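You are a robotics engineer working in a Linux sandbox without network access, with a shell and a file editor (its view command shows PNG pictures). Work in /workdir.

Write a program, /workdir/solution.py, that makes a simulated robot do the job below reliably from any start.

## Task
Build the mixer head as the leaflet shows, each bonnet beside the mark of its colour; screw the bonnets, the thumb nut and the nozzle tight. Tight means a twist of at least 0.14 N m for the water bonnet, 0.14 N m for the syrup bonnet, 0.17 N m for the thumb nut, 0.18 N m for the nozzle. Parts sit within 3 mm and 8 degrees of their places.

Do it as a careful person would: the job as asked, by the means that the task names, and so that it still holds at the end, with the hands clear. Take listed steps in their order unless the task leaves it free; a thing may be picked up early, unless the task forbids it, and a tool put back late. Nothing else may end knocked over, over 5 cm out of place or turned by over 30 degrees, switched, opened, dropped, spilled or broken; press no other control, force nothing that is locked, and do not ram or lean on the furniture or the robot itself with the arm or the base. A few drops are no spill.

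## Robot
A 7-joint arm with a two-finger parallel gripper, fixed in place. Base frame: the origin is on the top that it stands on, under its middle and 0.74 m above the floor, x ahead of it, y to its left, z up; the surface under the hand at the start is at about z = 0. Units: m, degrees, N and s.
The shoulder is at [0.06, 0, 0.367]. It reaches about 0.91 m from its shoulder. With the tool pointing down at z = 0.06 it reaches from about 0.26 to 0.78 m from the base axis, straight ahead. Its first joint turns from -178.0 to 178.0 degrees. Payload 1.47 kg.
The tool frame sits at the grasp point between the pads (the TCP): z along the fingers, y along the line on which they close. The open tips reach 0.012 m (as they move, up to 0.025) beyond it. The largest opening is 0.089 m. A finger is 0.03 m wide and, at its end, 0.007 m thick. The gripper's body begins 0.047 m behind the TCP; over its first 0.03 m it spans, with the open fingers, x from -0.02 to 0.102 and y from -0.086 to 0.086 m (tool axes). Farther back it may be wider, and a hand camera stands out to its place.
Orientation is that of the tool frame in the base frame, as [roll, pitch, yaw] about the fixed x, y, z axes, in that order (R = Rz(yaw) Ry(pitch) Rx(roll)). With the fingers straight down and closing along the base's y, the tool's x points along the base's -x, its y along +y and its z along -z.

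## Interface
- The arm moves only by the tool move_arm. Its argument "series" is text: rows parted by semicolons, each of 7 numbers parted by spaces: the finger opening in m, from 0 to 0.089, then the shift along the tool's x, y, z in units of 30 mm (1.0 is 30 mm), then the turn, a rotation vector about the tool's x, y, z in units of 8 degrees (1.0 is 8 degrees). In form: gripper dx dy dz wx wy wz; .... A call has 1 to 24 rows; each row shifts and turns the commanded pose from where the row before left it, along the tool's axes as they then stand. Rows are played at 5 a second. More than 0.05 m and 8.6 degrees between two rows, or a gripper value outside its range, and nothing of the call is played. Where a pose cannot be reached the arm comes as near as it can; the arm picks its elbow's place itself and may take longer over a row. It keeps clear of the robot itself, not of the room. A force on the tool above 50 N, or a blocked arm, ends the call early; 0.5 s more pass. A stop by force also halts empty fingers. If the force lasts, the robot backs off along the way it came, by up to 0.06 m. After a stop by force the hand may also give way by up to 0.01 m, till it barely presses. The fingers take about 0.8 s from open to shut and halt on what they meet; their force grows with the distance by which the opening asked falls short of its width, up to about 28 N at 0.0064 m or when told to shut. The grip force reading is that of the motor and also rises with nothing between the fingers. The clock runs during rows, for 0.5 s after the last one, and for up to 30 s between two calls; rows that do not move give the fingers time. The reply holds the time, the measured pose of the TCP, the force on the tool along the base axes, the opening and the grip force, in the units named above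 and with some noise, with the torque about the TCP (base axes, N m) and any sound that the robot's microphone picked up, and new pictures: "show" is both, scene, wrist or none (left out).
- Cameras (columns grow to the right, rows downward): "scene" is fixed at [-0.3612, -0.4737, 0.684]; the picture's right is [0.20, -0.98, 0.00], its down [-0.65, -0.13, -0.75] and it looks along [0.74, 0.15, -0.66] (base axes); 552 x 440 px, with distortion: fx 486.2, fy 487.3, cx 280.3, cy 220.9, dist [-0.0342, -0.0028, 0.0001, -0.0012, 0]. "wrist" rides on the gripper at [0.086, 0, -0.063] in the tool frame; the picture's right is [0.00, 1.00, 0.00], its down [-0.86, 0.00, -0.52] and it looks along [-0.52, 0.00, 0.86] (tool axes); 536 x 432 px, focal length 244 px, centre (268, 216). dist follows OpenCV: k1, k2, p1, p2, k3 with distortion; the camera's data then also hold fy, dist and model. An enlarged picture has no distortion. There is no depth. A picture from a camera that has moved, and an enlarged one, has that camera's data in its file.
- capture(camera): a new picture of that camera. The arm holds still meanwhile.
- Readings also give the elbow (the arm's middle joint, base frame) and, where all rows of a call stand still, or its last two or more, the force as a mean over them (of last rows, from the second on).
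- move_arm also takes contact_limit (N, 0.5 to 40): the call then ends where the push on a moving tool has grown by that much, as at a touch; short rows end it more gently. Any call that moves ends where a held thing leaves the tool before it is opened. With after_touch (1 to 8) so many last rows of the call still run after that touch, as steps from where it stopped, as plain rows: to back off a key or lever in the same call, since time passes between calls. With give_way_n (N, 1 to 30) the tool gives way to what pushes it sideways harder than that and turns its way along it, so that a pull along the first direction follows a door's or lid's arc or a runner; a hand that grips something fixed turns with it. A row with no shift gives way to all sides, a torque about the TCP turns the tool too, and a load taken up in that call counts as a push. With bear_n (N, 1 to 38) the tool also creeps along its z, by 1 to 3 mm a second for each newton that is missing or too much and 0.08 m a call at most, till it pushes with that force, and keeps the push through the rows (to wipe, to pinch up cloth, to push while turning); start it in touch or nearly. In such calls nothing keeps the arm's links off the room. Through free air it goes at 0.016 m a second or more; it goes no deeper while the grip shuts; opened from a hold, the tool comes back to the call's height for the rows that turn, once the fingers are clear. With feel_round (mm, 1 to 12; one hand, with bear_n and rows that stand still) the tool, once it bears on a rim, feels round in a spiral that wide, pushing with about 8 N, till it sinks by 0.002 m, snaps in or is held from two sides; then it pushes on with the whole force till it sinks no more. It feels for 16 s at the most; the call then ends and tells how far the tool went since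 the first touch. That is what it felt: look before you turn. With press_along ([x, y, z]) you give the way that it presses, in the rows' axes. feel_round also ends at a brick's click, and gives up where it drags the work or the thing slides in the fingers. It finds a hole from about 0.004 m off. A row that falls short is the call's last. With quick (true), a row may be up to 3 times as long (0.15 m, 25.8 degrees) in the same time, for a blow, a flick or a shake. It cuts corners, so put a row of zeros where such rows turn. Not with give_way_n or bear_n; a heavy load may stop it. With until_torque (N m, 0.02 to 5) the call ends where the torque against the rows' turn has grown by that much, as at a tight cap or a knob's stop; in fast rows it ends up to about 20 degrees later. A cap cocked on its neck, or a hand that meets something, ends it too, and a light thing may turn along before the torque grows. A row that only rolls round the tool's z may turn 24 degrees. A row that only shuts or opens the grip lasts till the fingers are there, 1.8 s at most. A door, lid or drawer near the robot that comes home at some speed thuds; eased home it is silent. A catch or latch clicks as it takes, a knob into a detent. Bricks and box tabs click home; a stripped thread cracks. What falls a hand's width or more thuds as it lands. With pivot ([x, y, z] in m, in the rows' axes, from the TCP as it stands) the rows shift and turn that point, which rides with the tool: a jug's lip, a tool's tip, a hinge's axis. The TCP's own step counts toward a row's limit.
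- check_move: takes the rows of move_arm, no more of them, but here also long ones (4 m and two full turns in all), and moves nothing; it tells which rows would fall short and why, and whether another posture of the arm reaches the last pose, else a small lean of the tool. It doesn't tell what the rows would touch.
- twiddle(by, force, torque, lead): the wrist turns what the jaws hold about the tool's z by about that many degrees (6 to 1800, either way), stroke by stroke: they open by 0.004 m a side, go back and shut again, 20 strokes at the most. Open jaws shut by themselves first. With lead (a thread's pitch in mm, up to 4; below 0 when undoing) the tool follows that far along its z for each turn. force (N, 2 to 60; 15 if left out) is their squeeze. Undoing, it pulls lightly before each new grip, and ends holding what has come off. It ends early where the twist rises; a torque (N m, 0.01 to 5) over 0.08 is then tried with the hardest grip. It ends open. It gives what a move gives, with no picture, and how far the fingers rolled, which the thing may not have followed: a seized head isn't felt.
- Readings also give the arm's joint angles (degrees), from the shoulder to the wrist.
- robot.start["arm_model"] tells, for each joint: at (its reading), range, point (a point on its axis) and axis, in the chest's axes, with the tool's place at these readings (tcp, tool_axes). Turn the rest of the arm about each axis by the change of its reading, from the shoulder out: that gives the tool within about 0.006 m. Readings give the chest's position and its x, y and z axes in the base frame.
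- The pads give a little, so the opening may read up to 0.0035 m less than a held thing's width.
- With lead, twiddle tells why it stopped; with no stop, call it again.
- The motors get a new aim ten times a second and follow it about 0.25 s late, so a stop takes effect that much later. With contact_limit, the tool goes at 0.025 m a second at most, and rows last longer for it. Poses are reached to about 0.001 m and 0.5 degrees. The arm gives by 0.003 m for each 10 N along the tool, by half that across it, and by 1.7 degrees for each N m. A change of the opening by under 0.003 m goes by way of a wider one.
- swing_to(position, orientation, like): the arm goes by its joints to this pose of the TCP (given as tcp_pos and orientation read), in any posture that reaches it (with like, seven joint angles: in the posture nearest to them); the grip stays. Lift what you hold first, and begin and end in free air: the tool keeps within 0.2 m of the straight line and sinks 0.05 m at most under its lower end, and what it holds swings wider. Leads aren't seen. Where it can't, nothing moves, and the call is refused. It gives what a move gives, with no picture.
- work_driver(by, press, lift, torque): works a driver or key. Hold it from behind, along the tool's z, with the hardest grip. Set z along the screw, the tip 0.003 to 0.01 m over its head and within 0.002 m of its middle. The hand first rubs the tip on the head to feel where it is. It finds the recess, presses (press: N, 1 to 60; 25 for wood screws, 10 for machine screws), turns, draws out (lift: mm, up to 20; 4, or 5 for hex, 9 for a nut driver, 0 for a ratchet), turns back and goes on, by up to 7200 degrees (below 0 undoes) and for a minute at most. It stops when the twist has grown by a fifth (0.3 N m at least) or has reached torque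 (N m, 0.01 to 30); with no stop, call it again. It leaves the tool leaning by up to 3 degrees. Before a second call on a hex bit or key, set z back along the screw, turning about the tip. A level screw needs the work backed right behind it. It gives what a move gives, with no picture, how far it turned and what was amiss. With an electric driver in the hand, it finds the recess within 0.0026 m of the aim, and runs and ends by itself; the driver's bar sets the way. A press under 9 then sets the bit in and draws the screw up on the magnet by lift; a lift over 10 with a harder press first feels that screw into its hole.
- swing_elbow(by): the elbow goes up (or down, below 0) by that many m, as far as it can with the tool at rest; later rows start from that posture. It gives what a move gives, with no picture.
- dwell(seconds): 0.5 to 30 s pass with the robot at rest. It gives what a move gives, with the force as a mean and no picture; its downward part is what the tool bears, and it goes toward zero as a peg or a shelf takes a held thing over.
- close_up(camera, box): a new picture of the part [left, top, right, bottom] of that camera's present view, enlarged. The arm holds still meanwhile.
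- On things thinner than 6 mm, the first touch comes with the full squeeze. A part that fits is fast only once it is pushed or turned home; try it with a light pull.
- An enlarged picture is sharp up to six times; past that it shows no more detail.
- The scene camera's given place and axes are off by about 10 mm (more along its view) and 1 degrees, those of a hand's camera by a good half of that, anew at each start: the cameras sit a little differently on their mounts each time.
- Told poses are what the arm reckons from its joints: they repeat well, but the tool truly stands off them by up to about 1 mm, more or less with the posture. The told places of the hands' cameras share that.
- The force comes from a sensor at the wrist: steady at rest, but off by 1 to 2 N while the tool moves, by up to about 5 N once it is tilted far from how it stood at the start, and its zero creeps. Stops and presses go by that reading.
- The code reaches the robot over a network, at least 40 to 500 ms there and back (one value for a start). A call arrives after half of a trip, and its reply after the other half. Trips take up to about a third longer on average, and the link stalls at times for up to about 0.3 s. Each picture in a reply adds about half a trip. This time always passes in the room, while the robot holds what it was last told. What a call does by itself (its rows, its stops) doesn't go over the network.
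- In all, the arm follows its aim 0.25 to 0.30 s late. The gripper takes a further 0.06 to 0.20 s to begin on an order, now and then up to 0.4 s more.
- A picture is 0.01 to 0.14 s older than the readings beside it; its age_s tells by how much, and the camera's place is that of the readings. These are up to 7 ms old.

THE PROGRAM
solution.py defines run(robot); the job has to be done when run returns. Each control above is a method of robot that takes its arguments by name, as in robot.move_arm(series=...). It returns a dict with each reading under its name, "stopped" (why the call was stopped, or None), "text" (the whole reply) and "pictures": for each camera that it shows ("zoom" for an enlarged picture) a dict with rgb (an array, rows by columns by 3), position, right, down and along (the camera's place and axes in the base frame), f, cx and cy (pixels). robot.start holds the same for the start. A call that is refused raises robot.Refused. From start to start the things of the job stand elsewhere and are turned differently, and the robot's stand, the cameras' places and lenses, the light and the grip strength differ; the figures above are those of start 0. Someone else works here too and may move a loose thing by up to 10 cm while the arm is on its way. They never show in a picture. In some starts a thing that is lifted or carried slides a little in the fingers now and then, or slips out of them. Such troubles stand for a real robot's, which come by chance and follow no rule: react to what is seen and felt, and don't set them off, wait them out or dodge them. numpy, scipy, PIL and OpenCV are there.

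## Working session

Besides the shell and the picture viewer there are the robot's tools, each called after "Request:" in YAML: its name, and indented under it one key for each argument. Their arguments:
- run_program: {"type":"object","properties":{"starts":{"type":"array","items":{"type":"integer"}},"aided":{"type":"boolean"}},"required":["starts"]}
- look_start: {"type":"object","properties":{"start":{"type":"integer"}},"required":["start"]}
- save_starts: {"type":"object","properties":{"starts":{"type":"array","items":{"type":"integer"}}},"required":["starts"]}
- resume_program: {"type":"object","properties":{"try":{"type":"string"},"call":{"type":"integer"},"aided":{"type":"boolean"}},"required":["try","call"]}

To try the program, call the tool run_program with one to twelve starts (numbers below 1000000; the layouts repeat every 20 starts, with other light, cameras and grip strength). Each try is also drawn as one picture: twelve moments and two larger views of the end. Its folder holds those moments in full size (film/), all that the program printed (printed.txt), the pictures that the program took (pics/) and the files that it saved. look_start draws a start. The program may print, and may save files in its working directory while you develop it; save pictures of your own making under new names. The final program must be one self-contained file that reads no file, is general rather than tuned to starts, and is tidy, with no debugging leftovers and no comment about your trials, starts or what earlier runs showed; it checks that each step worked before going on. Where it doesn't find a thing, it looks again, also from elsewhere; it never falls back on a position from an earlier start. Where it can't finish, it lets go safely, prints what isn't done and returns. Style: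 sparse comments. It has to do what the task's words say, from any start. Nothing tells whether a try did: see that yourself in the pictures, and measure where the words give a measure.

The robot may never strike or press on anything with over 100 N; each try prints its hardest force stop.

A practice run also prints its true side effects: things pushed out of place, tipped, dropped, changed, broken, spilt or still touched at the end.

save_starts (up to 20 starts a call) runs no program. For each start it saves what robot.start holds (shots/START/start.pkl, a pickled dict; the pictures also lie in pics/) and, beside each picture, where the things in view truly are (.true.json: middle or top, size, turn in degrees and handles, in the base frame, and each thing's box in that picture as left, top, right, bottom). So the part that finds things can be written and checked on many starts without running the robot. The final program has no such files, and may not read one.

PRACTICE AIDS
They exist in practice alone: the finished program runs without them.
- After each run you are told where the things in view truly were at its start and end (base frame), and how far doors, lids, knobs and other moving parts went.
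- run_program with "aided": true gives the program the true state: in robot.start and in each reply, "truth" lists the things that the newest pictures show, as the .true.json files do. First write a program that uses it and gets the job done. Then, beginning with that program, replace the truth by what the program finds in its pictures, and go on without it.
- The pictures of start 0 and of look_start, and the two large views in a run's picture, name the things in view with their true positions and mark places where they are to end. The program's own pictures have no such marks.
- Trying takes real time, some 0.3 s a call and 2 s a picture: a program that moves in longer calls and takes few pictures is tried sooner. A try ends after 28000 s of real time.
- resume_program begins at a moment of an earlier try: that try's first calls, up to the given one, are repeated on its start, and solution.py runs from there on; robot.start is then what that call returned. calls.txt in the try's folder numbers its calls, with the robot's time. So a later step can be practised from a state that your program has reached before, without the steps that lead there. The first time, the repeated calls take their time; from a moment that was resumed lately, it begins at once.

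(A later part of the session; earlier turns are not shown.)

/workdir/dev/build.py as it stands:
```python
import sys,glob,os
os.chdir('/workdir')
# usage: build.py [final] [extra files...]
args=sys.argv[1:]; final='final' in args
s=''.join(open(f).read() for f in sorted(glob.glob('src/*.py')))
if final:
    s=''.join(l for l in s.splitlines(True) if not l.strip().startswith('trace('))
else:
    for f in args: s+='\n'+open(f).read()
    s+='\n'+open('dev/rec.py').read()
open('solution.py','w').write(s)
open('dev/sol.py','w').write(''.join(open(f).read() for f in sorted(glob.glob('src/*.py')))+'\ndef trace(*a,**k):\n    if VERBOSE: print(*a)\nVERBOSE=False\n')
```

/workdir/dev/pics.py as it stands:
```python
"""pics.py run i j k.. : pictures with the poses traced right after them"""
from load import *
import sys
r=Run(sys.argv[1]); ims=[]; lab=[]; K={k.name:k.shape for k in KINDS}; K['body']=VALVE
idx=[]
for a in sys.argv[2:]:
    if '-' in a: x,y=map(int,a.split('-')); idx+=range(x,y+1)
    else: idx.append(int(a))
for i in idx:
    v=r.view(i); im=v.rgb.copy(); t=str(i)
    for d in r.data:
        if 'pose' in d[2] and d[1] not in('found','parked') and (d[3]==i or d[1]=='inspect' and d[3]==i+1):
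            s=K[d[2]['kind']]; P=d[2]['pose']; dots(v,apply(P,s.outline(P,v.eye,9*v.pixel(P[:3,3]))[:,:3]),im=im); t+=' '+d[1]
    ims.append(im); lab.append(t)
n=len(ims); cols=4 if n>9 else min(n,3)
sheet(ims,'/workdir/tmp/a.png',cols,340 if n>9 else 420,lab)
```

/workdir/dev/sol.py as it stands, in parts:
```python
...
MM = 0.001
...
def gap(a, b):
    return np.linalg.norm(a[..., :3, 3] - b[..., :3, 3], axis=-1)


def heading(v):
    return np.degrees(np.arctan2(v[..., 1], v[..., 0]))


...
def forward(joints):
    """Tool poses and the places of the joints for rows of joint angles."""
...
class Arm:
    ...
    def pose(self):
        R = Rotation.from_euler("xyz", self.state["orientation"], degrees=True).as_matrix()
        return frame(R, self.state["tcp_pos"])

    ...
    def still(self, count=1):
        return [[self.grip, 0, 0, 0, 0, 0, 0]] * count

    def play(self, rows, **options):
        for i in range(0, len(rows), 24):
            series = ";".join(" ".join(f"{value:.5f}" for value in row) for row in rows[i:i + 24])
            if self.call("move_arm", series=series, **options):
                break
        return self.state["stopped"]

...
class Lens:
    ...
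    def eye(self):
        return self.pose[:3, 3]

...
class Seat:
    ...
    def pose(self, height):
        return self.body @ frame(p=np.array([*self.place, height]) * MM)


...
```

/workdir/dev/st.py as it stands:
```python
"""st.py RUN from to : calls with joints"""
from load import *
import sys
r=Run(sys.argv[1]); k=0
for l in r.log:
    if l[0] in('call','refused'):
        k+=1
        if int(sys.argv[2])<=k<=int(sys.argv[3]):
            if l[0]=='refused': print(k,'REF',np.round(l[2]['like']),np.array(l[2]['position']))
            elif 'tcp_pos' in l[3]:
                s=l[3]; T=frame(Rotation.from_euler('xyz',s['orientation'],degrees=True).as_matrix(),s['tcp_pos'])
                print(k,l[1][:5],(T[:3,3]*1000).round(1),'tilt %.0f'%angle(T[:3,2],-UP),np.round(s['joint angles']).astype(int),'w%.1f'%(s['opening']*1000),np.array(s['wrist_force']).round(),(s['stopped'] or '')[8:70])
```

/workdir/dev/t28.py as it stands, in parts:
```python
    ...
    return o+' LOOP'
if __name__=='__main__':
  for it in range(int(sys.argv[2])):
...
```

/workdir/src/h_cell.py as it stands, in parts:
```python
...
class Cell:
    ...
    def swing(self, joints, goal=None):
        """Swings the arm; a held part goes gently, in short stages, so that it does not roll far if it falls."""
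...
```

```bash
cd /workdir/dev; python3 st.py 021_start1015 44 76; cat t37.py; python3 - <<'EOF'
import pickle
log=pickle.load(open('/workdir/runs/021_start1015/log.pkl','rb'))
c=[l for l in log if l[0] in('call','refused')]
for i in (57,58,59):
    print(i+1,c[i][2] if c[i][1]=='swing_to' else '', c[i][3]['text'][:700].replace('\n',' | '))
EOF
```

```text
46 move_ [335.9 270.7 111.3] tilt 0 [ 46  11  -1 146   0  23 144] w27.6 [ 0. -0. -0.] 
47 swing [335.4 274.7 142.1] tilt 19 [ 40   3   6 161   8  -2  -3] w27.6 [ 0. -0.  0.] 
48 swing [335.1 266.6  89.5] tilt 15 [ 48  14  -2 158   7  -7  -2] w27.6 [ 1. -1.  0.] 
50 move_ [334.  266.3  83.1] tilt 15 [ 48  16  -1 158   7  -9  -2] w27.6 [0. 0. 0.] 
51 move_ [334.4 266.8  35.4] tilt 15 [ 45  28   1 154   6 -18  -2] w27.6 [ 0. -0.  0.] 
52 move_ [334.5 266.6  30.2] tilt 15 [ 45  30   1 154   6 -19  -2] w27.6 [ 0. -0.  0.] 
53 move_ [334.2 266.3  29.8] tilt 15 [ 45  30   1 154   6 -19  -2] w17.6 [0. 0. 1.] 
54 move_ [334.  266.3  90.7] tilt 15 [ 48  14  -2 158   7  -7  -3] w17.6 [ 0. -0.  0.] 
56 swing [334.9 270.  117.2] tilt 17 [ 48   8  -2 160   7  -5  -2] w17.2 [ 1. -1.  0.] 
57 swing [335.4 273.4 143.2] tilt 19 [ 49   2  -3 161   4  -2   0] w17.2 [0. 0. 0.] 
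58 swing [320.2 282.6 141.4] tilt 18 [ 51   2  -4 161  -3  -2   5] w17.2 [ 13. -12.  -2.] 
59 swing [268.5 318.7 142.6] tilt 19 [ 53   1   4 162  -2  -3   3] w17.2 [-31.  21.   3.] was blocked; the commanded pose is now the measured one
60 move_ [-22.3 433.3 177.3] tilt 20 [ 68   3  33 151   9   7  -9] w18.1 [-25. -12.   7.] in row 1: the force on the tool passed its limit at 50 N (the 
62 swing [ 19.2 451.1 171.4] tilt 16 [ 68   7  26 144  11  15  -6] w18.1 [ 0.  0. -1.] 
63 swing [ 64.  462.7 165. ] tilt 14 [ 59  11  28 138  13  23  -3] w18.1 [-0.  0. -0.] 
64 swing [110.5 466.9 161.1] tilt 14 [ 55  15  25 132  14  32  -1] w18.1 [-0. -1.  0.] 
65 swing [157.4 465.3 156.8] tilt 17 [ 52  19  21 125  16  40   3] w18.1 [ 0.  1. -1.] 
66 swing [204.6 457.3 154.1] tilt 22 [ 48  24  18 119  17  48   6] w18.1 [ 0.  1. -1.] 
67 swing [251.1 443.4 153.8] tilt 27 [ 44  28  15 112  19  57   8] w18.1 [ 0.  1. -1.] 
68 swing [295.7 422.2 153.8] tilt 32 [ 39  32  13 106  21  65  11] w18.1 [ 0.  1. -1.] 
69 swing [337.  396.9 156.2] tilt 38 [34 36 10 99 22 73 14] w18.1 [ 0.  0. -1.] 
70 swing [376.1 364.9 160. ] tilt 43 [30 40  8 93 24 82 17] w18.1 [-0.  1. -1.] 
71 swing [409.8 329.1 165.6] tilt 48 [25 44  6 86 25 90 21] w18.1 [-0.  2. -1.] 
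72 swing [438.6 289.1 171.5] tilt 54 [20 48  4 80 26 98 24] w18.1 [ 0.  2. -1.] 
73 swing [463.4 246.1 180.3] tilt 59 [ 15  52   2  73  27 106  27] w18.1 [ 0.  1. -1.] 
74 move_ [462.8 246.2 148.1] tilt 59 [ 16  56   2  73  26 104  26] w18.1 [-0.  1. -1.] 
75 move_ [462.3 246.3  93.3] tilt 59 [ 16  62   2  70  26 100  24] w18.1 [ 0.  1. -1.] 
from state import *
import sys
name=sys.argv[1]
for call in map(int,sys.argv[2:]):
    r,b,S=builder(name,call); T=b.arm.pose; hb=hand_balls(b.arm.opening); P=apply(T,hb[:,:3]); print(call,'tcp(body)',apply(inverse(b.body),T[:3,3])/MM,'tilt',angle(T[:3,2],-UP).round(),'x up',T[2,0].round(2),'q',b.arm.joints,'F',b.arm.state['wrist_force'],b.arm.state['torque'],b.arm.opening)
    L=[((P[:,2]-hb[:,3]).min(),'bench',hb[(P[:,2]-hb[:,3]).argmin()]/MM)]
    for nm,ss in [('furn%d'%i,[s]) for i,s in enumerate(STAND+b.furniture)]+[(t.kind.name,t.solids()) for t in b.things]:
        d=np.min([s.distance(P)-hb[:,3] for s in ss],0); L.append((d.min(),nm+str(apply(inverse(b.body),ss[0].pose[:3,3])/MM),hb[d.argmin()]/MM))
        A=arm_balls(b.arm.joints)[0]; d=np.min([s.distance(A)-.055 for s in ss],0); L.append((d.min(),nm+' arm',d.argmin()))
    for x in sorted(L,key=lambda x:x[0])[:4]: print('   %.1f'%(x[0]/MM),*x[1:])
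58 {'position': [0.30811844654638176, 0.2941139018352292, 0.1431188964908034], 'orientation': [-179.18752131228365, -18.2493966641194, 47.5278176635863], 'like': [52.485498357779484, 1.6270221541281193, -2.0, 161.3193756335251, 2.8663790229826347, -1.213409127014033, -0.03837727312418371]} time_s: 116.9 | tcp_pos: [0.3202, 0.2826, 0.1414] | orientation: [-179.5, -18.2, 45.0] | wrist_force: [13.1, -12.5, -2.1] | torque: [1.21, 1.16, 0.52] | opening: 0.0172 | gripper_force: 25.1 | joint angles: [51.0, 2.0, -4.2, 161.4, -3.3, -1.5, 5.1] | elbow: [0.1021, 0.0459, 0.6581] | chest position: [0.0001, 0.0001, 0.3673] | chest axes: [[1.0, 0.0, -0.0004], [0.0, 1.0, 0.0003], [0.0004, -0.0003, 1.0]]
59 {'position': [0.28001147789201764, 0.3122292848435294, 0.14305998173721113], 'orientation': [-179.5032538238021, -17.627288419511434, 53.5400053125728], 'like': [56.27099671555897, 1.1540443082562386, -1.0, 161.43875126705026, 2.132758045965269, -0.22681825402806566, -0.47675454624836744]} time_s: 118.5 | tcp_pos: [0.2685, 0.3187, 0.1426] | orientation: [-179.5, -19.0, 55.2] | wrist_force: [-30.8, 20.6, 2.8] | torque: [-1.92, -2.75, -0.93] | opening: 0.0172 | gripper_force: 24.9 | joint angles: [52.7, 1.4, 3.7, 162.5, -1.7, -2.8, 2.9] | elbow: [0.0942, 0.0491, 0.6589] | chest position: [-0.0001, 0.0001, 0.3673] | chest axes: [[1.0, -0.0009, 0.0012], [0.0009, 1.0, -0.0002], [-0.0012, 0.0002, 1.0]] | stops so far: 1 | stopped: the arm was blocked; the commanded pose is now the measured one
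60  time_s: 119.9 | tcp_pos: [-0.0223, 0.4333, 0.1773] | orientation: [-177.1, -19.8, 100.1] | wrist_force: [-24.9, -12.1, 7.4] | mean force: [3.98, 24.26, -5.44] | torque: [0.95, -1.76, -2.65] | opening: 0.0181 | gripper_force: 25.4 | joint angles: [67.8, 3.1, 33.2, 151.1, 9.0, 6.6, -8.7] | elbow: [0.0559, 0.066, 0.657] | joints allow a turn about the tool's z of: [190.0, -220.0] | chest position: [-0.0004, 0.0001, 0.3673] | chest axes: [[1.0, 0.0003, 0.0013], [-0.0003, 1.0, 0.0005], [-0.0013, -0.0005, 1.0]] | stops so far: 2, the hardest at 50 N | stopped in row 1: the force on the tool passed its limit at 50 N (the readings are from after the stop); the commanded pose is now the measured one
```

```bash
cd /workdir/dev; python3 pics.py 021_start1015 22-27
```

```text
(no output)
```

View /workdir/tmp/a.png

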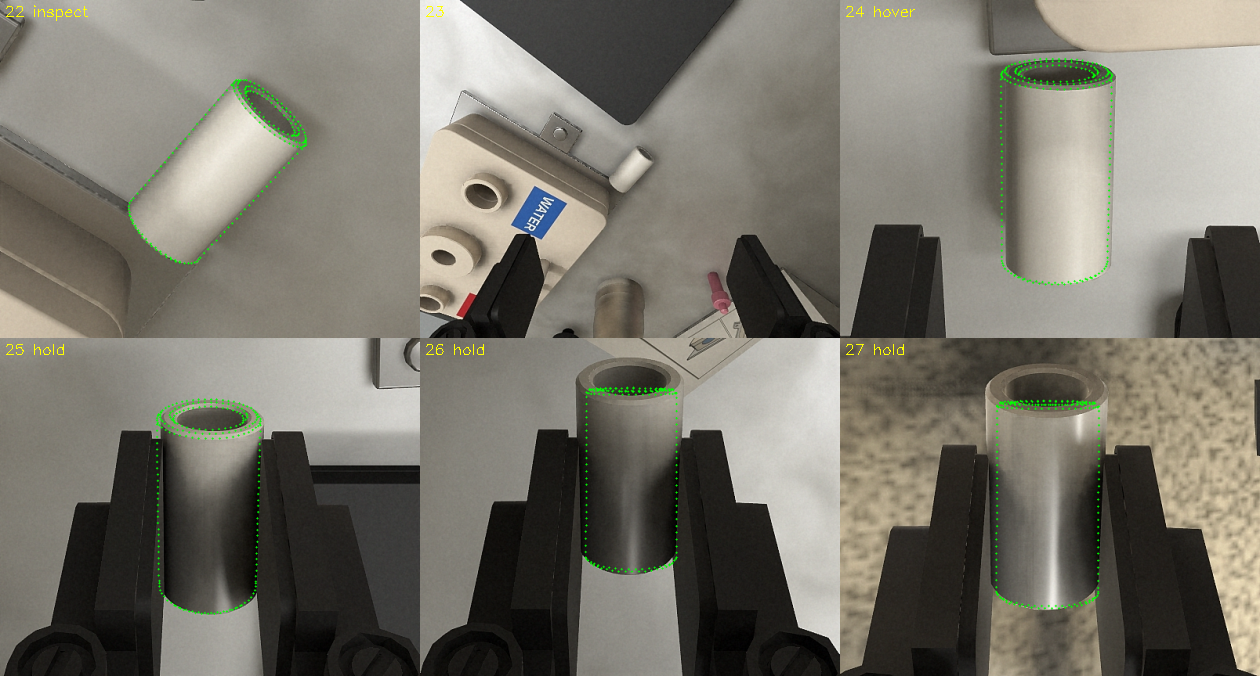

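```bash
cd /workdir/dev; cat > t43.py <<'EOF'
import glob,pickle,sys,numpy as np
np.set_printoptions(precision=1,suppress=True,linewidth=200)
R=[]
for d in sorted(glob.glob('../runs/0[12]*_*')):
    try: log=pickle.load(open(d+'/log.pkl','rb'))
    except Exception: continue
    k=0
    for l in log:
        if l[0] in('call','refused'): k+=1
        if l[0]=='call' and l[1]=='swing_to' and 'like' in l[2] and 'left the tool' not in (l[3]['stopped'] or ''):
            s=l[3]; q=np.array(s['joint angles']); like=np.array(l[2]['like'])
            R.append((d[8:],k,np.linalg.norm(np.array(s['tcp_pos'])-l[2]['position'])*1000,np.linalg.norm(s['wrist_force']),like,q))
pickle.dump(R,open('../tmp/swings.pkl','wb'))
print(len(R))
print('odd:')
for r in R:
    if r[2]>3 or r[3]>6: print(r[0],r[1],'%.1f mm %.1f N'%r[2:4],r[4],r[5]-r[4])
print('near q6=0:')
for r in R:
    if abs(r[4][5])<4 and abs(r[4][1])<12: print(r[0],r[1],'%.1f mm %.1f N'%r[2:4],r[4],r[5]-r[4])
L=np.array([r[4] for r in R]); D=np.abs(np.array([r[5]-r[4] for r in R])).max(1)
for nm,m in (('|q2|<2',abs(L[:,1])<2),('|q2|<5',abs(L[:,1])<5),('|q6|<2',abs(L[:,5])<2),('|q6|<5',abs(L[:,5])<5),('q4>158',L[:,3]>158),('all',D>-1)): print(nm,m.sum(),np.percentile(D[m],[50,90,99,100]))
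EOF
python3 t43.py | cut -c1-170 | head -70
```

```text
6328
odd:
017_start119 19 3.0 mm 1.2 N [ 12.   55.8   0.   58.3 -46.   47.1  78.7] [ 0.5 -0.  -1.2  0.2  1.  -0.3 -0.4]
019_start215 62 5.0 mm 4.0 N [ 58.8   0.6   0.  161.6  -1.6   0.9   1. ] [-3.4  0.2  5.3  0.   5.8 -0.2 -4.2]
021_start1015 58 16.8 mm 18.2 N [ 52.5   1.6  -2.  161.3   2.9  -1.2  -0. ] [-1.5  0.4 -2.2  0.1 -6.2 -0.3  5.1]
021_start1015 59 13.2 mm 37.2 N [ 56.3   1.2  -1.  161.4   2.1  -0.2  -0.5] [-3.6  0.2  4.7  1.1 -3.8 -2.6  3.4]
near q6=0:
014_start9 29 0.4 mm 0.6 N [-61.3  -2.4  12.2 159.5 -82.7  -0.9  86.7] [-4.4 -0.1  4.5  0.1  0.7 -0.1 -0.5]
015_start105 113 0.5 mm 1.2 N [-56.8   9.6  -0.1 137.8  26.3   2.5   5.3] [-0.1  0.1  0.2 -0.1  1.4  0.2 -1.5]
015_start106 263 1.0 mm 1.9 N [ 26.4  -4.4  12.1 154.2  63.8  -1.2 -35.9] [-2.6 -0.1  2.6 -0.1  0.7  0.2 -0.8]
015_start107 274 0.5 mm 0.6 N [-23.9   3.8  -2.5 143.9  66.   -2.   -8.9] [ 2.9 -0.  -3.  -0.   0.2  0.3 -0.2]
017_start108 290 1.1 mm 3.0 N [ 28.6  10.9   0.  131.8  44.    2.9  -6.9] [ 0.2  0.  -0.2 -0.2  0.1  0.2 -0.2]
018_start105 246 0.1 mm 0.6 N [-18.5   6.6  -3.8 156.2  26.7   0.3 -59.9] [-0.7  0.1  0.9  0.   0.7 -0.3 -1. ]
019_start206 267 0.2 mm 0.7 N [ 50.6  -7.2   1.7 156.9  52.9   0.4  -5.8] [-1.6  0.   1.6 -0.1  0.3  0.2 -0.1]
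019_start214 270 0.4 mm 0.2 N [ -0.8   9.6   1.1 136.2 -44.1   3.5  -2.5] [-0.6  0.1  0.7 -0.2  0.   0.1 -0.2]
019_start215 52 0.9 mm 0.2 N [ 46.8   2.6   0.  160.9   9.1  -2.6  -4.6] [-7.2 -0.1  5.4  0.2 -7.7 -0.   6.1]
019_start215 61 0.6 mm 1.3 N [ 46.9   2.2  -0.2 160.9   8.3  -2.2  -3.9] [ 1.4  0.  -1.8  0.1 -2.2 -0.2  1.8]
019_start215 62 5.0 mm 4.0 N [ 58.8   0.6   0.  161.6  -1.6   0.9   1. ] [-3.4  0.2  5.3  0.   5.8 -0.2 -4.2]
019_start215 70 0.9 mm 0.3 N [ 58.7   0.6   0.3 161.7  -0.8   0.7   0.3] [ 0.5 -0.2 -0.8  0.  -1.5  0.4  1.1]
021_start1014 278 0.5 mm 1.2 N [ -1.6  11.9   1.1 136.8 -48.1  -2.4  -0.2] [ 0.5 -0.  -0.5 -0.1 -0.6 -0.   0.5]
021_start1015 47 0.5 mm 0.5 N [ 47.5   2.5   0.  160.8  11.8  -2.5  -6. ] [-7.1  0.1  6.1  0.1 -3.8 -0.   2.8]
021_start1015 57 0.6 mm 0.6 N [ 48.4   2.2  -1.9 161.1   7.3  -2.2  -2.6] [ 0.3 -0.1 -1.1  0.1 -3.7  0.   3. ]
021_start1015 58 16.8 mm 18.2 N [ 52.5   1.6  -2.  161.3   2.9  -1.2  -0. ] [-1.5  0.4 -2.2  0.1 -6.2 -0.3  5.1]
021_start1015 59 13.2 mm 37.2 N [ 56.3   1.2  -1.  161.4   2.1  -0.2  -0.5] [-3.6  0.2  4.7  1.1 -3.8 -2.6  3.4]
|q2|<2 311 [ 4.6 13.4 24.  39.4]
|q2|<5 824 [ 4.2 10.9 22.4 39.4]
|q6|<2 12 [2.2 5.7 6.1 6.2]
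|q6|<5 55 [1.7 4.2 7.4 7.7]
q4>158 762 [ 2.2  6.2 11.8 24. ]
all 6328 [ 1.3  4.5 11.9 39.4]
```

```bash
cd /workdir/dev; cat > t44.py <<'EOF'
import pickle,glob,numpy as np
from sol import *
np.set_printoptions(precision=1,suppress=True,linewidth=200)
def jac(q,L):
    q=np.atleast_2d(q); T=forward(q)[0]; J=[]
    for i in range(7):
        U=forward(q+np.eye(7)[i]*1e-3)[0]
        J.append(np.c_[U[:,:3,3]-T[:,:3,3],L*Rotation.from_matrix(U[:,:3,:3]@np.swapaxes(T[:,:3,:3],1,2)).as_rotvec()]/np.radians(1e-3))
    return np.stack(J,2)
if __name__=='__main__':
    R=pickle.load(open('../tmp/swings.pkl','rb'))
    Q=np.array([r[4] for r in R]); E=np.array([r[2] for r in R]); F=np.array([r[3] for r in R])
    for L in (0.1,1.0):
        s=np.linalg.svd(jac(Q,L),compute_uv=False)[:,-1]
        print('L',L,np.percentile(s,[0.1,1,5,25,50])*1000)
        for i in np.argsort(s)[:14]: print('  %.1f'%(s[i]*1000),R[i][0],R[i][1],'%.1f mm %.1f N'%(E[i],F[i]),Q[i],R[i][5]-Q[i])
EOF
python3 t44.py | cut -c1-160
```

```text
L 0.1 [ 3.2  8.3 21.  32.2 40.9]
  1.2 013_start4 465 0.6 mm 0.6 N [-55.4  76.3  -0.   24.2  -1.3  64.5   5. ] [ 0.5 -0.2 -2.3  0.5  2.3 -0.2 -0.6]
  2.0 017_start115 149 0.7 mm 0.7 N [ 78.6   1.7   0.  157.4  48.7 -10.6  68.6] [-1.6  0.2  2.1 -0.8  4.   0.5 -3.4]
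  2.3 017_start104 398 1.1 mm 1.0 N [-67.    8.1  -0.  147.7 -69.2 -11.4  49.5] [-7.2  0.2  7.5  0.2  2.   1.  -2.4]
  2.4 015_start109 261 0.5 mm 0.6 N [  4.    1.1  -2.  159.6  56.8  -5.  -11.1] [-0.2  0.2  0.8 -0.2  2.5 -0.3 -1.9]
  2.7 018_start106 265 0.3 mm 1.3 N [ 53.9   2.   -0.2 155.7  62.5 -12.5 -19. ] [ 1.5  0.1 -1.4 -0.4  2.   0.1 -2.1]
  3.1 019_start204 402 0.4 mm 1.3 N [-66.8   6.7  -0.  150.9 -60.8 -12.1  41.2] [-3.6 -0.1  3.7  0.   0.4  0.6 -0.6]
  3.1 015_start109 346 1.3 mm 0.8 N [-35.9   5.8  -0.  152.3 -58.2 -12.   39.3] [-2.1  0.2  1.9 -0.2 -0.6  0.3  0.3]
  3.4 013_start4 481 0.7 mm 0.5 N [-66.9   7.6  -0.  149.8 -61.5 -12.4  41.8] [-1.8 -0.   1.8  0.1  0.6  0.2 -0.8]
  3.4 017_start116 509 0.6 mm 0.9 N [-68.9  -0.2  -0.  158.5 -71.5 -13.8 -11.6] [ 5.6  0.1 -5.5 -0.7 -2.5  0.4  2.7]
  3.4 019_start215 52 0.9 mm 0.2 N [ 46.8   2.6   0.  160.9   9.1  -2.6  -4.6] [-7.2 -0.1  5.4  0.2 -7.7 -0.   6.1]
  3.4 021_start1015 57 0.6 mm 0.6 N [ 48.4   2.2  -1.9 161.1   7.3  -2.2  -2.6] [ 0.3 -0.1 -1.1  0.1 -3.7  0.   3. ]
  3.4 014_start9 30 0.3 mm 0.9 N [-63.9   5.7  -0.  152.5 -62.  -13.2  40.3] [ 0.9  0.2 -1.2 -0.5 -2.4 -0.1  2. ]
  3.4 014_start9 34 0.8 mm 0.9 N [-63.9   5.7  -0.  152.5 -62.  -13.2 133. ] [ 1.4  0.2 -1.7 -0.6 -2.6  0.1  2.3]
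  3.4 018_start109 344 0.2 mm 1.7 N [-35.5   5.7  -0.  153.  -54.8 -12.3  36.3] [-2.9 -0.1  3.  -0.1  0.2  0.4 -0.3]
L 1.0 [ 10.7  33.2  67.4 136.9 171.9]
  2.9 013_start4 465 0.6 mm 0.6 N [-55.4  76.3  -0.   24.2  -1.3  64.5   5. ] [ 0.5 -0.2 -2.3  0.5  2.3 -0.2 -0.6]
  8.7 017_start115 149 0.7 mm 0.7 N [ 78.6   1.7   0.  157.4  48.7 -10.6  68.6] [-1.6  0.2  2.1 -0.8  4.   0.5 -3.4]
  9.3 015_start109 261 0.5 mm 0.6 N [  4.    1.1  -2.  159.6  56.8  -5.  -11.1] [-0.2  0.2  0.8 -0.2  2.5 -0.3 -1.9]
  9.8 018_start113 139 1.2 mm 0.2 N [-18.7  80.7  -0.   26.6 -29.1  61.6  16.2] [ 1.   1.5 -4.6 -2.5  5.1  0.5 -1.6]
  10.0 019_start214 145 0.1 mm 1.4 N [ 9.3 78.7  0.  26.8 26.4 58.5 -4.8] [-1.1 -0.   4.6  0.2 -4.8 -0.5  1. ]
  10.0 017_start104 398 1.1 mm 1.0 N [-67.    8.1  -0.  147.7 -69.2 -11.4  49.5] [-7.2  0.2  7.5  0.2  2.   1.  -2.4]
  10.6 021_start1015 561 0.4 mm 1.2 N [20.9 79.9  0.  27.1 23.1 52.4  6.6] [-0.6  0.4  2.  -0.7 -2.1  0.2  0.7]
  11.0 018_start106 265 0.3 mm 1.3 N [ 53.9   2.   -0.2 155.7  62.5 -12.5 -19. ] [ 1.5  0.1 -1.4 -0.4  2.   0.1 -2.1]
  13.0 017_start116 509 0.6 mm 0.9 N [-68.9  -0.2  -0.  158.5 -71.5 -13.8 -11.6] [ 5.6  0.1 -5.5 -0.7 -2.5  0.4  2.7]
  13.5 019_start204 402 0.4 mm 1.3 N [-66.8   6.7  -0.  150.9 -60.8 -12.1  41.2] [-3.6 -0.1  3.7  0.   0.4  0.6 -0.6]
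  13.5 015_start109 346 1.3 mm 0.8 N [-35.9   5.8  -0.  152.3 -58.2 -12.   39.3] [-2.1  0.2  1.9 -0.2 -0.6  0.3  0.3]
  14.4 019_start200 306 0.5 mm 1.4 N [-65.3  -4.7  -3.  157.  -63.2  -4.8 -78.9] [-3.1 -0.2  3.5  0.5  2.5 -0.2 -1.9]
  14.8 014_start9 30 0.3 mm 0.9 N [-63.9   5.7  -0.  152.5 -62.  -13.2  40.3] [ 0.9  0.2 -1.2 -0.5 -2.4 -0.1  2. ]
  14.8 014_start9 34 0.8 mm 0.9 N [-63.9   5.7  -0.  152.5 -62.  -13.2 133. ] [ 1.4  0.2 -1.7 -0.6 -2.6  0.1  2.3]
```

```bash
cd /workdir; cat > dev/x9.py <<'EOF'
def run(robot):
    arm=Arm(robot); rng=np.random.default_rng(int(abs(robot.start['tcp_pos'][1])*1e4)); out=[]
    q1=heading(arm.pose[:3,3])
    safe=np.array([q1,-5,0,140,0,40,0.])
    arm.swing(safe)
    for i in range(110):
        q=np.array([q1+rng.uniform(-6,6),rng.normal()*5,rng.normal()*1,rng.choice([161.5,161.5,155,145,125])+rng.normal(),rng.normal()*rng.choice([3,10,25]),rng.normal()*5,rng.normal()*10])
        if forward(q)[0][0,2,3]<0.125: continue
        try:
            pre=q+[-4,0.5,0,0,1,-1,0] if i%2 else q+[-4,10,0,-25,0,15,0]
            arm.swing(pre); a=np.linalg.norm(arm.state['wrist_force']); 
            st=arm.swing(q); goal=forward(q)[0][0]; b=(gap(arm.pose,goal)/MM,np.linalg.norm(arm.state['wrist_force']),np.abs(arm.joints-q).max())
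            arm.play(arm.still(4)); c=(gap(arm.pose,goal)/MM,np.linalg.norm(arm.state['wrist_force']),np.abs(arm.joints-q).max())
            out.append(np.r_[q,i%2,a,b,c])
            if c[0]>4 or b[0]>4: arm.swing(safe)
        except Trouble as t:
            out.append(np.r_[q,i%2,[np.nan]*7])
            try: arm.swing(safe)
            except Trouble: break
    np.save('sing.npy',np.array(out)); print(len(out))
EOF
python3 dev/build.py dev/x9.py
```

```text
(no output)
```

Request:
run_program:
  starts: [1015,1006,1018]
  aided: true

```text
start 1015: the program ran to its end; ended at 456 s after 286 calls; force stops 0; side effects: none; picture: runs/022_start1015/film.png
truly, at the start (base frame, m): ceramic sleeve middle [0.338, 0.271, 0.009], turned 132.0 degrees; flow piston middle [0.563, 0.161, 0.022], turned 59.0 degrees; spring middle [0.517, 0.146, 0.01], turned -38.0 degrees; solenoid coil middle [0.735, 0.361, 0.015], turned -8.0 degrees; ceramic sleeve middle [0.142, 0.271, 0.017], turned -143.0 degrees; flow piston middle [0.276, 0.41, 0.022], turned 72.0 degrees; solenoid coil middle [0.612, 0.237, 0.015], turned 171.0 degrees; coil yoke middle [0.74, 0.479, 0.022], turned 45.0 degrees; nozzle seal middle [0.655, 0.403, 0.023], turned 45.0 degrees; diffuser middle [0.453, 0.484, 0.021], turned 33.0 degrees; water bonnet middle [0.32, 0.014, 0.041], turned 151.0 degrees; syrup bonnet middle [0.445, 0.08, 0.041], turned 5.0 degrees; thumb nut middle [0.584, 0.308, 0.008], turned -22.0 degrees; nozzle middle [0.376, 0.424, 0.035], turned 176.0 degrees; regulator parts board middle [0.327, 0.098, 0.006], turned 42.0 degrees
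truly, at the end (base frame, m): ceramic sleeve middle [0.338, 0.271, 0.009], turned 132.0 degrees; flow piston middle [0.563, 0.161, 0.022], turned 59.0 degrees; spring middle [0.517, 0.146, 0.01], turned -38.0 degrees; solenoid coil middle [0.735, 0.361, 0.015], turned -8.0 degrees; ceramic sleeve middle [0.142, 0.271, 0.017], turned -143.0 degrees; flow piston middle [0.276, 0.41, 0.022], turned 72.0 degrees; solenoid coil middle [0.612, 0.237, 0.015], turned 171.0 degrees; coil yoke middle [0.74, 0.479, 0.022], turned 45.0 degrees; nozzle seal middle [0.655, 0.403, 0.023], turned 45.0 degrees; diffuser middle [0.453, 0.484, 0.021], turned 33.0 degrees; water bonnet middle [0.32, 0.014, 0.041], turned 151.0 degrees; syrup bonnet middle [0.445, 0.08, 0.041], turned 5.0 degrees; thumb nut middle [0.584, 0.308, 0.008], turned -22.0 degrees; nozzle middle [0.376, 0.424, 0.035], turned 176.0 degrees; regulator parts board middle [0.327, 0.098, 0.006], turned 42.0 degrees
95
real 413 cpu 1 pics 0

start 1006: the program ran to its end; ended at 482 s after 283 calls; force stops 0; side effects: none; picture: runs/022_start1006/film.png
truly, at the start (base frame, m): ceramic sleeve middle [0.362, 0.133, 0.017], turned 138.0 degrees; flow piston middle [0.244, 0.189, 0.022], turned 27.0 degrees; spring middle [0.62, 0.181, 0.01], turned -135.0 degrees; solenoid coil middle [0.884, 0.075, 0.027], turned 8.0 degrees; ceramic sleeve middle [0.448, 0.241, 0.017], turned -62.0 degrees; flow piston middle [0.204, -0.118, 0.022], turned 100.0 degrees; spring middle [0.565, -0.075, 0.01], turned -126.0 degrees; solenoid coil middle [0.482, -0.087, 0.015], turned -55.0 degrees; coil yoke middle [0.862, 0.014, 0.022], turned 8.0 degrees; nozzle seal middle [0.749, 0.005, 0.023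], turned 8.0 degrees; diffuser middle [0.513, 0.173, 0.021], turned -7.0 degrees; water bonnet middle [0.362, -0.065, 0.029], turned 167.0 degrees; syrup bonnet middle [0.353, 0.085, 0.023], turned -136.0 degrees; thumb nut middle [0.547, -0.045, 0.012], turned -26.0 degrees; nozzle middle [0.734, 0.109, 0.047], turned 98.0 degrees
truly, at the end (base frame, m): ceramic sleeve middle [0.362, 0.133, 0.017], turned 138.0 degrees; flow piston middle [0.244, 0.189, 0.022], turned 27.0 degrees; spring middle [0.62, 0.181, 0.01], turned -135.0 degrees; solenoid coil middle [0.884, 0.075, 0.027], turned 8.0 degrees; ceramic sleeve middle [0.448, 0.241, 0.017], turned -62.0 degrees; flow piston middle [0.204, -0.118, 0.022], turned 100.0 degrees; spring middle [0.565, -0.075, 0.01], turned -126.0 degrees; solenoid coil middle [0.482, -0.087, 0.015], turned -55.0 degrees; coil yoke middle [0.862, 0.014, 0.022], turned 8.0 degrees; nozzle seal middle [0.749, 0.005, 0.023], turned 8.0 degrees; diffuser middle [0.513, 0.173, 0.021], turned -7.0 degrees; water bonnet middle [0.362, -0.065, 0.029], turned 167.0 degrees; syrup bonnet middle [0.353, 0.085, 0.023], turned -136.0 degrees; thumb nut middle [0.547, -0.045, 0.012], turned -26.0 degrees; nozzle middle [0.734, 0.109, 0.047], turned 98.0 degrees; regulator parts board middle [0.23, 0.025, 0.006], turned 0.0 degrees
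94
real 435 cpu 1 pics 0

start 1018: the program ran to its end; ended at 424 s after 295 calls; force stops 0; side effects: none; picture: runs/022_start1018/film.png
truly, at the start (base frame, m): ceramic sleeve middle [0.628, 0.33, 0.017], turned -88.0 degrees; flow piston middle [0.512, 0.345, 0.008], turned 4.0 degrees; spring middle [0.462, 0.148, 0.01], turned -119.0 degrees; solenoid coil middle [0.246, 0.421, 0.015], turned 94.0 degrees; ceramic sleeve middle [0.572, 0.36, 0.017], turned -64.0 degrees; flow piston middle [0.577, 0.396, 0.022], turned -83.0 degrees; spring middle [0.68, 0.125, 0.01], turned 116.0 degrees; solenoid coil middle [0.252, 0.195, 0.027], turned -177.0 degrees; coil yoke middle [0.219, 0.25, 0.022], turned -177.0 degrees; nozzle seal middle [0.332, 0.25, 0.023], turned -177.0 degrees; diffuser middle [0.544, 0.123, 0.021], turned -139.0 degrees; water bonnet middle [0.885, 0.205, 0.041], turned -106.0 degrees; syrup bonnet middle [0.731, 0.213, 0.041], turned 68.0 degrees; thumb nut middle [0.331, 0.415, 0.008], turned 113.0 degrees; nozzle middle [0.633, 0.21, 0.035], turned 170.0 degrees; nozzle parts board middle [0.267, 0.191, 0.01], turned -177.0 degrees
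truly, at the end (base frame, m): ceramic sleeve middle [0.628, 0.33, 0.017], turned -88.0 degrees; flow piston middle [0.512, 0.345, 0.008], turned 4.0 degrees; spring middle [0.462, 0.148, 0.01], turned -119.0 degrees; solenoid coil middle [0.246, 0.421, 0.015], turned 94.0 degrees; ceramic sleeve middle [0.572, 0.36, 0.017], turned -64.0 degrees; flow piston middle [0.577, 0.396, 0.022], turned -83.0 degrees; spring middle [0.68, 0.125, 0.01], turned 116.0 degrees; solenoid coil middle [0.252, 0.195, 0.027], turned -177.0 degrees; coil yoke middle [0.219, 0.25, 0.022], turned -177.0 degrees; nozzle seal middle [0.332, 0.25, 0.023], turned -177.0 degrees; diffuser middle [0.544, 0.123, 0.021], turned -139.0 degrees; water bonnet middle [0.885, 0.205, 0.041], turned -106.0 degrees; syrup bonnet middle [0.731, 0.213, 0.041], turned 68.0 degrees; thumb nut middle [0.331, 0.415, 0.008], turned 113.0 degrees; nozzle middle [0.633, 0.21, 0.035], turned 170.0 degrees; nozzle parts board middle [0.267, 0.191, 0.01], turned -177.0 degrees
98
real 391 cpu 1 pics 0
```

```bash
cd /workdir; cp tmp/final_020.py solution.py; python3 - <<'EOF'
import numpy as np,glob
np.set_printoptions(precision=1,suppress=True,linewidth=200)
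A=np.vstack([np.load(f) for f in glob.glob('runs/022_*/sing.npy')])
print(len(A),np.isnan(A[:,-1]).sum())
B=A[np.isnan(A[:,-1])]; print(B[:,1:8])
A=A[~np.isnan(A[:,-1])]
s=np.maximum(A[:,9],A[:,12])+0.3*np.maximum(A[:,10],A[:,13])
print(A[np.argsort(-s)[:14],1:])
m=(abs(A[:,1])<3)&(abs(A[:,5])<3)&(abs(A[:,4])<8); print(m.sum()); print(A[m][:,1:])
EOF
```

```text
287 0
[]
[[  0.7   0.2 125.1  -6.6  -0.5 -11.5   1.    3.1   2.3   3.    3.    0.4   3.4   1.3]
 [ -1.3   0.4 124.2  -1.4 -10.1  -8.5   1.    2.7   2.    3.    3.5   0.1   3.    2.8]
 [ -5.3   2.8 127.1  -4.1  -2.7  14.8   1.    3.6   1.3   3.9   6.9   0.8   3.6   6.6]
 [  0.4   0.6 155.  -11.2  -1.7  -4.8   0.    1.2   1.9   1.5   2.2   0.3   1.2   3.9]
 [ -1.6   0.  145.2  30.8  -6.2  -2.6   0.    2.9   1.5   2.2   1.1   0.4   2.4   1.3]
 [  0.9  -0.8 124.5  -0.8  -2.1   1.4   1.    1.    1.7   1.7   5.    0.7   0.9   5.3]
 [  5.7  -0.1 124.   16.2  -7.6   9.8   0.    3.2   1.1   3.3   3.3   0.4   3.5   1.9]
 [  1.    1.2 125.5   1.1 -14.   -3.2   0.    4.2   0.7   4.3   4.4   0.8   4.3   4.4]
 [ -6.6   0.1 145.9  -1.5  -4.9   1.6   1.    2.4   1.2   2.5   1.7   0.8   2.6   1.5]
 [ -4.8  -0.3 125.4   0.9   4.5  -4.6   1.    0.5   1.7   1.2   2.7   0.5   0.5   2.6]
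 [ -4.1  -0.9 125.5   1.6  -2.5  -6.9   0.    2.7   1.1   2.9   2.3   0.5   2.4   2.4]
 [ -2.9   0.5 124.3   0.2   7.3  -6.8   1.    1.1   1.7   0.7   6.2   0.4   0.9   6.2]
 [ -3.7  -1.3 163.   -8.2  -2.1 -10.9   1.    1.1   1.7   1.1   4.8   0.4   0.5   4.5]
 [ -1.7   0.4 159.9  15.5  -6.2   6.8   1.    0.8   1.5   1.4   3.3   0.5   0.8   3.3]]
48
[[  2.6  -0.4 161.5  -1.7   0.9  -9.3   1.    0.3   0.5   0.4   3.3   0.4   0.3   2.8]
 [  2.    0.2 155.2   7.8   1.3 -10.2   0.    0.5   0.8   0.5   2.5   0.7   0.6   2.5]
 [  1.9  -0.2 161.5  -5.8  -1.   -7.8   0.    0.7   0.9   0.4   3.1   1.    0.7   3. ]
 [  1.3   0.4 160.9   3.1   0.5 -18.4   1.    0.7   0.2   0.3   2.3   0.2   0.5   1.8]
 [  1.2  -0.2 125.6  -1.5  -0.6  -4.1   0.    0.9   0.7   0.8   2.4   0.4   0.8   2.4]
 [ -0.6   0.3 146.3   3.7  -1.2   1.4   0.    0.8   0.9   0.7   1.6   0.3   0.7   1.4]
 [  1.3  -0.7 144.2  -3.5  -0.7   7.4   1.    0.6   1.    0.6   2.1   0.3   1.1   2.3]
 [ -0.2  -0.6 160.5   0.9  -1.7   0.5   0.    0.6   0.6   0.4   4.5   0.3   0.9   4.5]
 [  0.9  -0.8 124.5  -0.8  -2.1   1.4   1.    1.    1.7   1.7   5.    0.7   0.9   5.3]
 [  0.9  -0.4 161.4  -2.   -0.2   1.3   0.    1.6   0.6   0.9   7.    0.5   0.7   6.9]
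 [ -1.7   0.7 154.5   0.2   1.7  -9.5   1.    0.8   0.3   0.7   4.8   0.3   1.2   4.7]
 [  0.1   0.6 155.4  -0.9  -1.5 -13.1   1.    0.3   1.3   0.7   2.1   0.8   0.6   2. ]
 [ -1.3  -0.2 146.3  -2.1   1.   11.5   0.    1.    0.6   0.8   1.9   0.5   0.6   1.9]
 [ -2.4   1.4 160.5   4.1  -0.3  -5.    1.    0.9   0.5   1.1   5.5   0.6   0.8   5.4]
 [ -1.   -0.7 144.3  -2.2  -1.4  -4.    0.    0.7   0.1   0.8   2.5   0.2   1.    2.5]
 [ -2.3   1.  124.2   1.1   0.2   0.3   0.    0.6   0.7   0.7   2.5   0.4   0.8   2.5]
 [  0.5  -0.8 124.3  -5.4   0.3 -16.5   1.    2.9   0.6   2.5   3.    0.2   2.6   3.1]
 [  1.6  -0.9 160.2  -2.5   2.8  -4.2   1.    0.8   0.4   0.6   8.1   0.4   0.5   8.1]
 [  2.8   0.7 125.2  -0.9  -1.4  -3.9   0.    2.3   0.6   2.3   2.2   0.3   2.5   2. ]
 [ -2.5  -0.3 159.9  -7.    0.9   3.3   0.    1.5   0.4   1.    4.6   0.1   1.7   4.6]
 [  2.    2.1 124.8   3.   -2.1 -32.4   1.    2.3   0.3   2.3   1.6   0.2   2.4   1.2]
 [ -2.6   1.5 156.   -2.1  -1.5   3.7   0.    0.7   0.9   1.3   2.1   0.4   1.4   1.8]
 [  1.3  -1.7 124.5  -1.6  -0.7   1.8   0.    2.6   0.6   2.4   1.2   0.3   2.4   1.4]
 [ -0.   -0.3 146.2   4.    1.8  -3.1   1.    1.5   1.1   1.2   1.1   0.5   1.4   1.3]
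 [  1.6   1.  161.3   4.1  -2.1 -19.2   1.    0.9   0.7   1.1  10.2   0.5   1.3  10.2]
 [  1.7   0.6 146.2   1.1  -2.7 -23.    1.    1.3   0.6   1.4   1.7   0.9   1.8   2.1]
 [ -1.1   0.5 143.9   4.2   0.5   8.7   1.    1.5   0.6   1.8   0.9   0.4   1.6   1. ]
 [ -0.3   0.9 154.6   2.8  -1.2   6.5   0.    1.1   1.    1.3   4.2   0.7   1.2   4.2]
 [  1.1  -0.2 161.2  -0.4  -1.   11.4   1.    0.8   0.6   0.8   2.2   0.5   0.7   2.5]
 [ -1.1  -0.3 146.8  -3.    2.8   1.9   0.    0.9   0.7   1.2   2.1   0.7   1.2   2.1]
 [ -0.4   0.8 145.6   0.6   0.3  17.1   0.    1.2   1.2   1.8   3.4   0.9   1.2   2.4]
 [ -1.    1.  162.    4.6   0.9  -2.9   0.    0.8   0.7   0.9   2.2   0.5   0.9   2.2]
 [ -0.9  -2.  160.9   4.2  -1.7  -4.7   0.    1.    0.6   0.9   1.8   0.3   0.8   1.9]
 [  0.9   0.4 147.9   2.3  -1.3  10.4   0.    1.8   0.3   2.1   0.7   0.3   2.1   0.5]
 [  0.5  -0.2 159.3   1.4  -1.8   0.9   0.    0.9   0.8   1.3   0.6   0.5   1.1   0.6]
 [  2.4   1.6 153.9   3.3   1.8   1.5   1.    1.3   0.5   1.1   5.2   0.5   1.5   5.4]
 [  0.7   1.4 161.2  -6.3   2.1  -7.    1.    0.8   0.5   1.    3.3   0.7   1.    2.4]
 [  1.9  -0.2 161.2   6.2   2.    1.    0.    0.8   1.2   0.8   1.8   0.3   0.8   1.9]
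 [  2.1   0.3 124.   -7.1  -0.2   6.1   0.    3.    0.7   2.8   4.    0.2   3.    3.6]
 [  0.7   0.2 125.1  -6.6  -0.5 -11.5   1.    3.1   2.3   3.    3.    0.4   3.4   1.3]
 [  0.6  -1.3 162.7   0.4  -0.6 -11.    0.    0.6   0.1   0.9   3.5   0.2   1.    3.4]
 [ -1.9   0.5 162.2  -1.6  -0.9 -23.    1.    0.8   0.3   1.2   6.6   0.2   0.9   6.8]
 [  0.2  -1.  154.3   4.1  -1.9  -0.8   0.    1.4   1.4   1.5   1.2   0.5   1.5   2.9]
 [  1.2   1.3 161.3   7.4   1.7 -11.2   1.    0.8   0.6   1.1   1.7   0.7   0.9   2.3]
 [ -2.1   0.6 155.9  -6.4  -2.8  10.    1.    1.6   1.    1.9   3.4   0.8   1.7   3.2]
 [  1.5  -0.4 125.4  -2.6   2.7 -13.9   1.    3.2   0.7   3.3  10.2   0.6   3.2  10.2]
 [ -0.6   0.1 124.9  -2.4   2.1  -3.9   1.    3.3   0.8   3.1   2.1   0.2   3.2   1.8]
 [  2.3   1.1 160.6  -1.8  -2.7  -3.9   1.    1.4   0.3   1.5   4.9   0.2   1.2   4.7]]
```

```bash
cd /workdir; cat > dev/x9.py <<'EOF'
def run(robot):
    arm=Arm(robot); arm.grip=0.0; rng=np.random.default_rng(1); out=[]
    np.set_printoptions(precision=1,suppress=True,linewidth=200)
    safe=np.array([45,0,0,140,0,40,0.])
    def probe(pre,q,mode):
        try:
            arm.swing(pre); a=np.linalg.norm(arm.state['wrist_force'])
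            arm.swing(q); goal=forward(q)[0][0]; b=(gap(arm.pose,goal)/MM,np.linalg.norm(arm.state['wrist_force']),np.abs(arm.joints-q).max())
            if b[1]<10: arm.play(arm.still(4))
            c=(gap(arm.pose,goal)/MM,np.linalg.norm(arm.state['wrist_force']),np.abs(arm.joints-q).max())
            out.append(np.r_[q,mode,a,b,c,arm.opening/MM])
            if c[0]>3 or b[0]>3: arm.swing(safe)
        except Trouble as t:
            out.append(np.r_[q,mode,[np.nan]*8]); arm.swing(safe)
    a=np.array([48.7,2.1,-3,161.2,3.6,-2.2,0.4]); b=np.array([52.485,1.627,-2,161.319,2.866,-1.213,-0.038]); c=np.array([56.271,1.154,-1,161.439,2.133,-0.227,-0.477]); d=np.array([58.8,0.6,0,161.6,-1.6,0.9,1.])
    probe(b,c,2); probe(a,b,2); probe(a,d,2); probe(c,d,2)
    for i in range(70):
        q=np.array([rng.uniform(40,58),rng.normal()*3,rng.normal()*1,rng.choice([161.5,161.5,158,150])+rng.normal(),rng.normal()*rng.choice([3,10]),rng.normal()*3,rng.normal()*rng.choice([2,40])])
        if forward(q)[0][0,2,3]>0.125: probe(q+[-4,0.5,0,0,1,-1,0] if i%2 else q+[-4,10,0,-25,0,15,0],q,i%2)
    np.save('sing.npy',np.array(out)); A=np.array(out); print(A[:4]); print(len(A)); print(A[np.argsort(-np.nan_to_num(np.maximum(A[:,9],A[:,12]),nan=99))[:12]])
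EOF
python3 dev/build.py dev/x9.py
```

```text
(no output)
```

Request:
resume_program:
  try: "021_start1015"
  call: 57
  aided: true

```text
start 1015: the program ran to its end; ended at 490 s after 228 calls; force stops 4, the hardest at 50 N; side effects: none; picture: runs/023_start1015/film.png
truly, at the start (base frame, m): ceramic sleeve middle [0.338, 0.271, 0.009], turned 132.0 degrees; flow piston middle [0.563, 0.161, 0.022], turned 59.0 degrees; spring middle [0.517, 0.146, 0.01], turned -38.0 degrees; solenoid coil middle [0.735, 0.361, 0.015], turned -8.0 degrees; ceramic sleeve middle [0.142, 0.271, 0.017], turned -143.0 degrees; flow piston middle [0.276, 0.41, 0.022], turned 72.0 degrees; solenoid coil middle [0.612, 0.237, 0.015], turned 171.0 degrees; coil yoke middle [0.74, 0.479, 0.022], turned 45.0 degrees; nozzle seal middle [0.655, 0.403, 0.023], turned 45.0 degrees; diffuser middle [0.453, 0.484, 0.021], turned 33.0 degrees; water bonnet middle [0.32, 0.014, 0.041], turned 151.0 degrees; syrup bonnet middle [0.445, 0.08, 0.041], turned 5.0 degrees; thumb nut middle [0.584, 0.308, 0.008], turned -22.0 degrees; nozzle middle [0.376, 0.424, 0.035], turned 176.0 degrees; regulator parts board middle [0.327, 0.098, 0.006], turned 42.0 degrees
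truly, at the end (base frame, m): ceramic sleeve middle [0.43, 0.4, 0.009], turned -72.0 degrees; flow piston middle [0.563, 0.161, 0.022], turned 59.0 degrees; spring middle [0.517, 0.146, 0.01], turned -38.0 degrees; solenoid coil middle [0.735, 0.361, 0.015], turned -8.0 degrees; ceramic sleeve middle [0.142, 0.271, 0.017], turned -143.0 degrees; flow piston middle [0.276, 0.41, 0.022], turned 72.0 degrees; solenoid coil middle [0.612, 0.237, 0.015], turned 171.0 degrees; coil yoke middle [0.74, 0.479, 0.022], turned 45.0 degrees; nozzle seal middle [0.655, 0.403, 0.023], turned 45.0 degrees; diffuser middle [0.453, 0.484, 0.021], turned 33.0 degrees; water bonnet middle [0.32, 0.014, 0.041], turned 151.0 degrees; syrup bonnet middle [0.445, 0.08, 0.041], turned 5.0 degrees; thumb nut middle [0.584, 0.308, 0.008], turned -22.0 degrees; nozzle middle [0.376, 0.424, 0.035], turned 177.0 degrees; regulator parts board middle [0.327, 0.098, 0.006], turned 42.0 degrees; mixer head leaflet middle [0.298, 0.62, 0.133], turned 42.0 degrees
[[ 56.3   1.2  -1.  161.4   2.1  -0.2  -0.5   2.   20.8  97.3  35.2  20.3  97.3  35.2  20.3  17.2]
 [ 52.5   1.6  -2.  161.3   2.9  -1.2  -0.    2.    2.1  38.7  43.6  14.7  38.7  43.6  14.7  17.6]
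 [ 58.8   0.6   0.  161.6  -1.6   0.9   1.    2.    1.6   9.   10.   11.7   9.   10.   11.7  17.6]
 [ 58.8   0.6   0.  161.6  -1.6   0.9   1.    2.    1.1   2.    1.6  12.4   0.4   0.7  12.1  17.6]]
71
[[ 48.2   0.8   0.6 161.8   1.8  -2.   -9.6   0.    0.7   2.9   2.1   4.9 246.1  43.5  27.9  17.2]
 [ 55.1  -0.3   0.1 161.5  -5.1   2.7  12.8   1.   45.2 108.1  33.5  17.6 108.1  33.5  17.6  16.8]
 [ 46.5  -0.4  -0.1 161.5   0.5  -5.   33.2   0.    0.6   1.8   4.5   2.2 106.9  34.3  25.5  16.4]
 [ 56.3   1.2  -1.  161.4   2.1  -0.2  -0.5   2.   20.8  97.3  35.2  20.3  97.3  35.2  20.3  17.2]
 [ 45.3  -0.7   0.4 150.3  -3.5  -1.8  -2.1   1.    8.7  86.   30.9  12.5  86.   30.9  12.5  17.2]
 [ 45.7  -1.5  -0.3 162.   -1.2  -0.5 -33.8   1.   12.4  82.6  25.5  19.7  82.6  25.5  19.7  17.2]
 [ 54.9  -0.3  -0.4 150.8   1.9  -3.6   1.8   1.    2.8  57.2  33.4   6.7  57.2  33.4   6.7  17.2]
 [ 50.8   1.1  -0.7 148.7   5.6  -2.9  -0.6   0.    1.1   0.9   0.4   7.5  49.8  11.4  16.8  16.4]
 [ 49.7  -1.3   0.2 158.2   6.4  -1.1  81.7   1.    3.6  48.9  30.9  24.4  48.9  30.9  24.4  17.6]
 [ 44.9   0.1  -0.2 149.8   0.4  -2.7  -0.4   1.    5.   45.1  38.7  15.7  45.1  38.7  15.7  17.6]
 [ 51.   -0.7  -0.6 157.9 -11.7  -0.6  -0.7   1.    2.5   8.7   6.6   8.2  41.5  32.    6.1  16.4]
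 [ 52.5   1.6  -2.  161.3   2.9  -1.2  -0.    2.    2.1  38.7  43.6  14.7  38.7  43.6  14.7  17.6]]
real 451 cpu 1 pics 0
```

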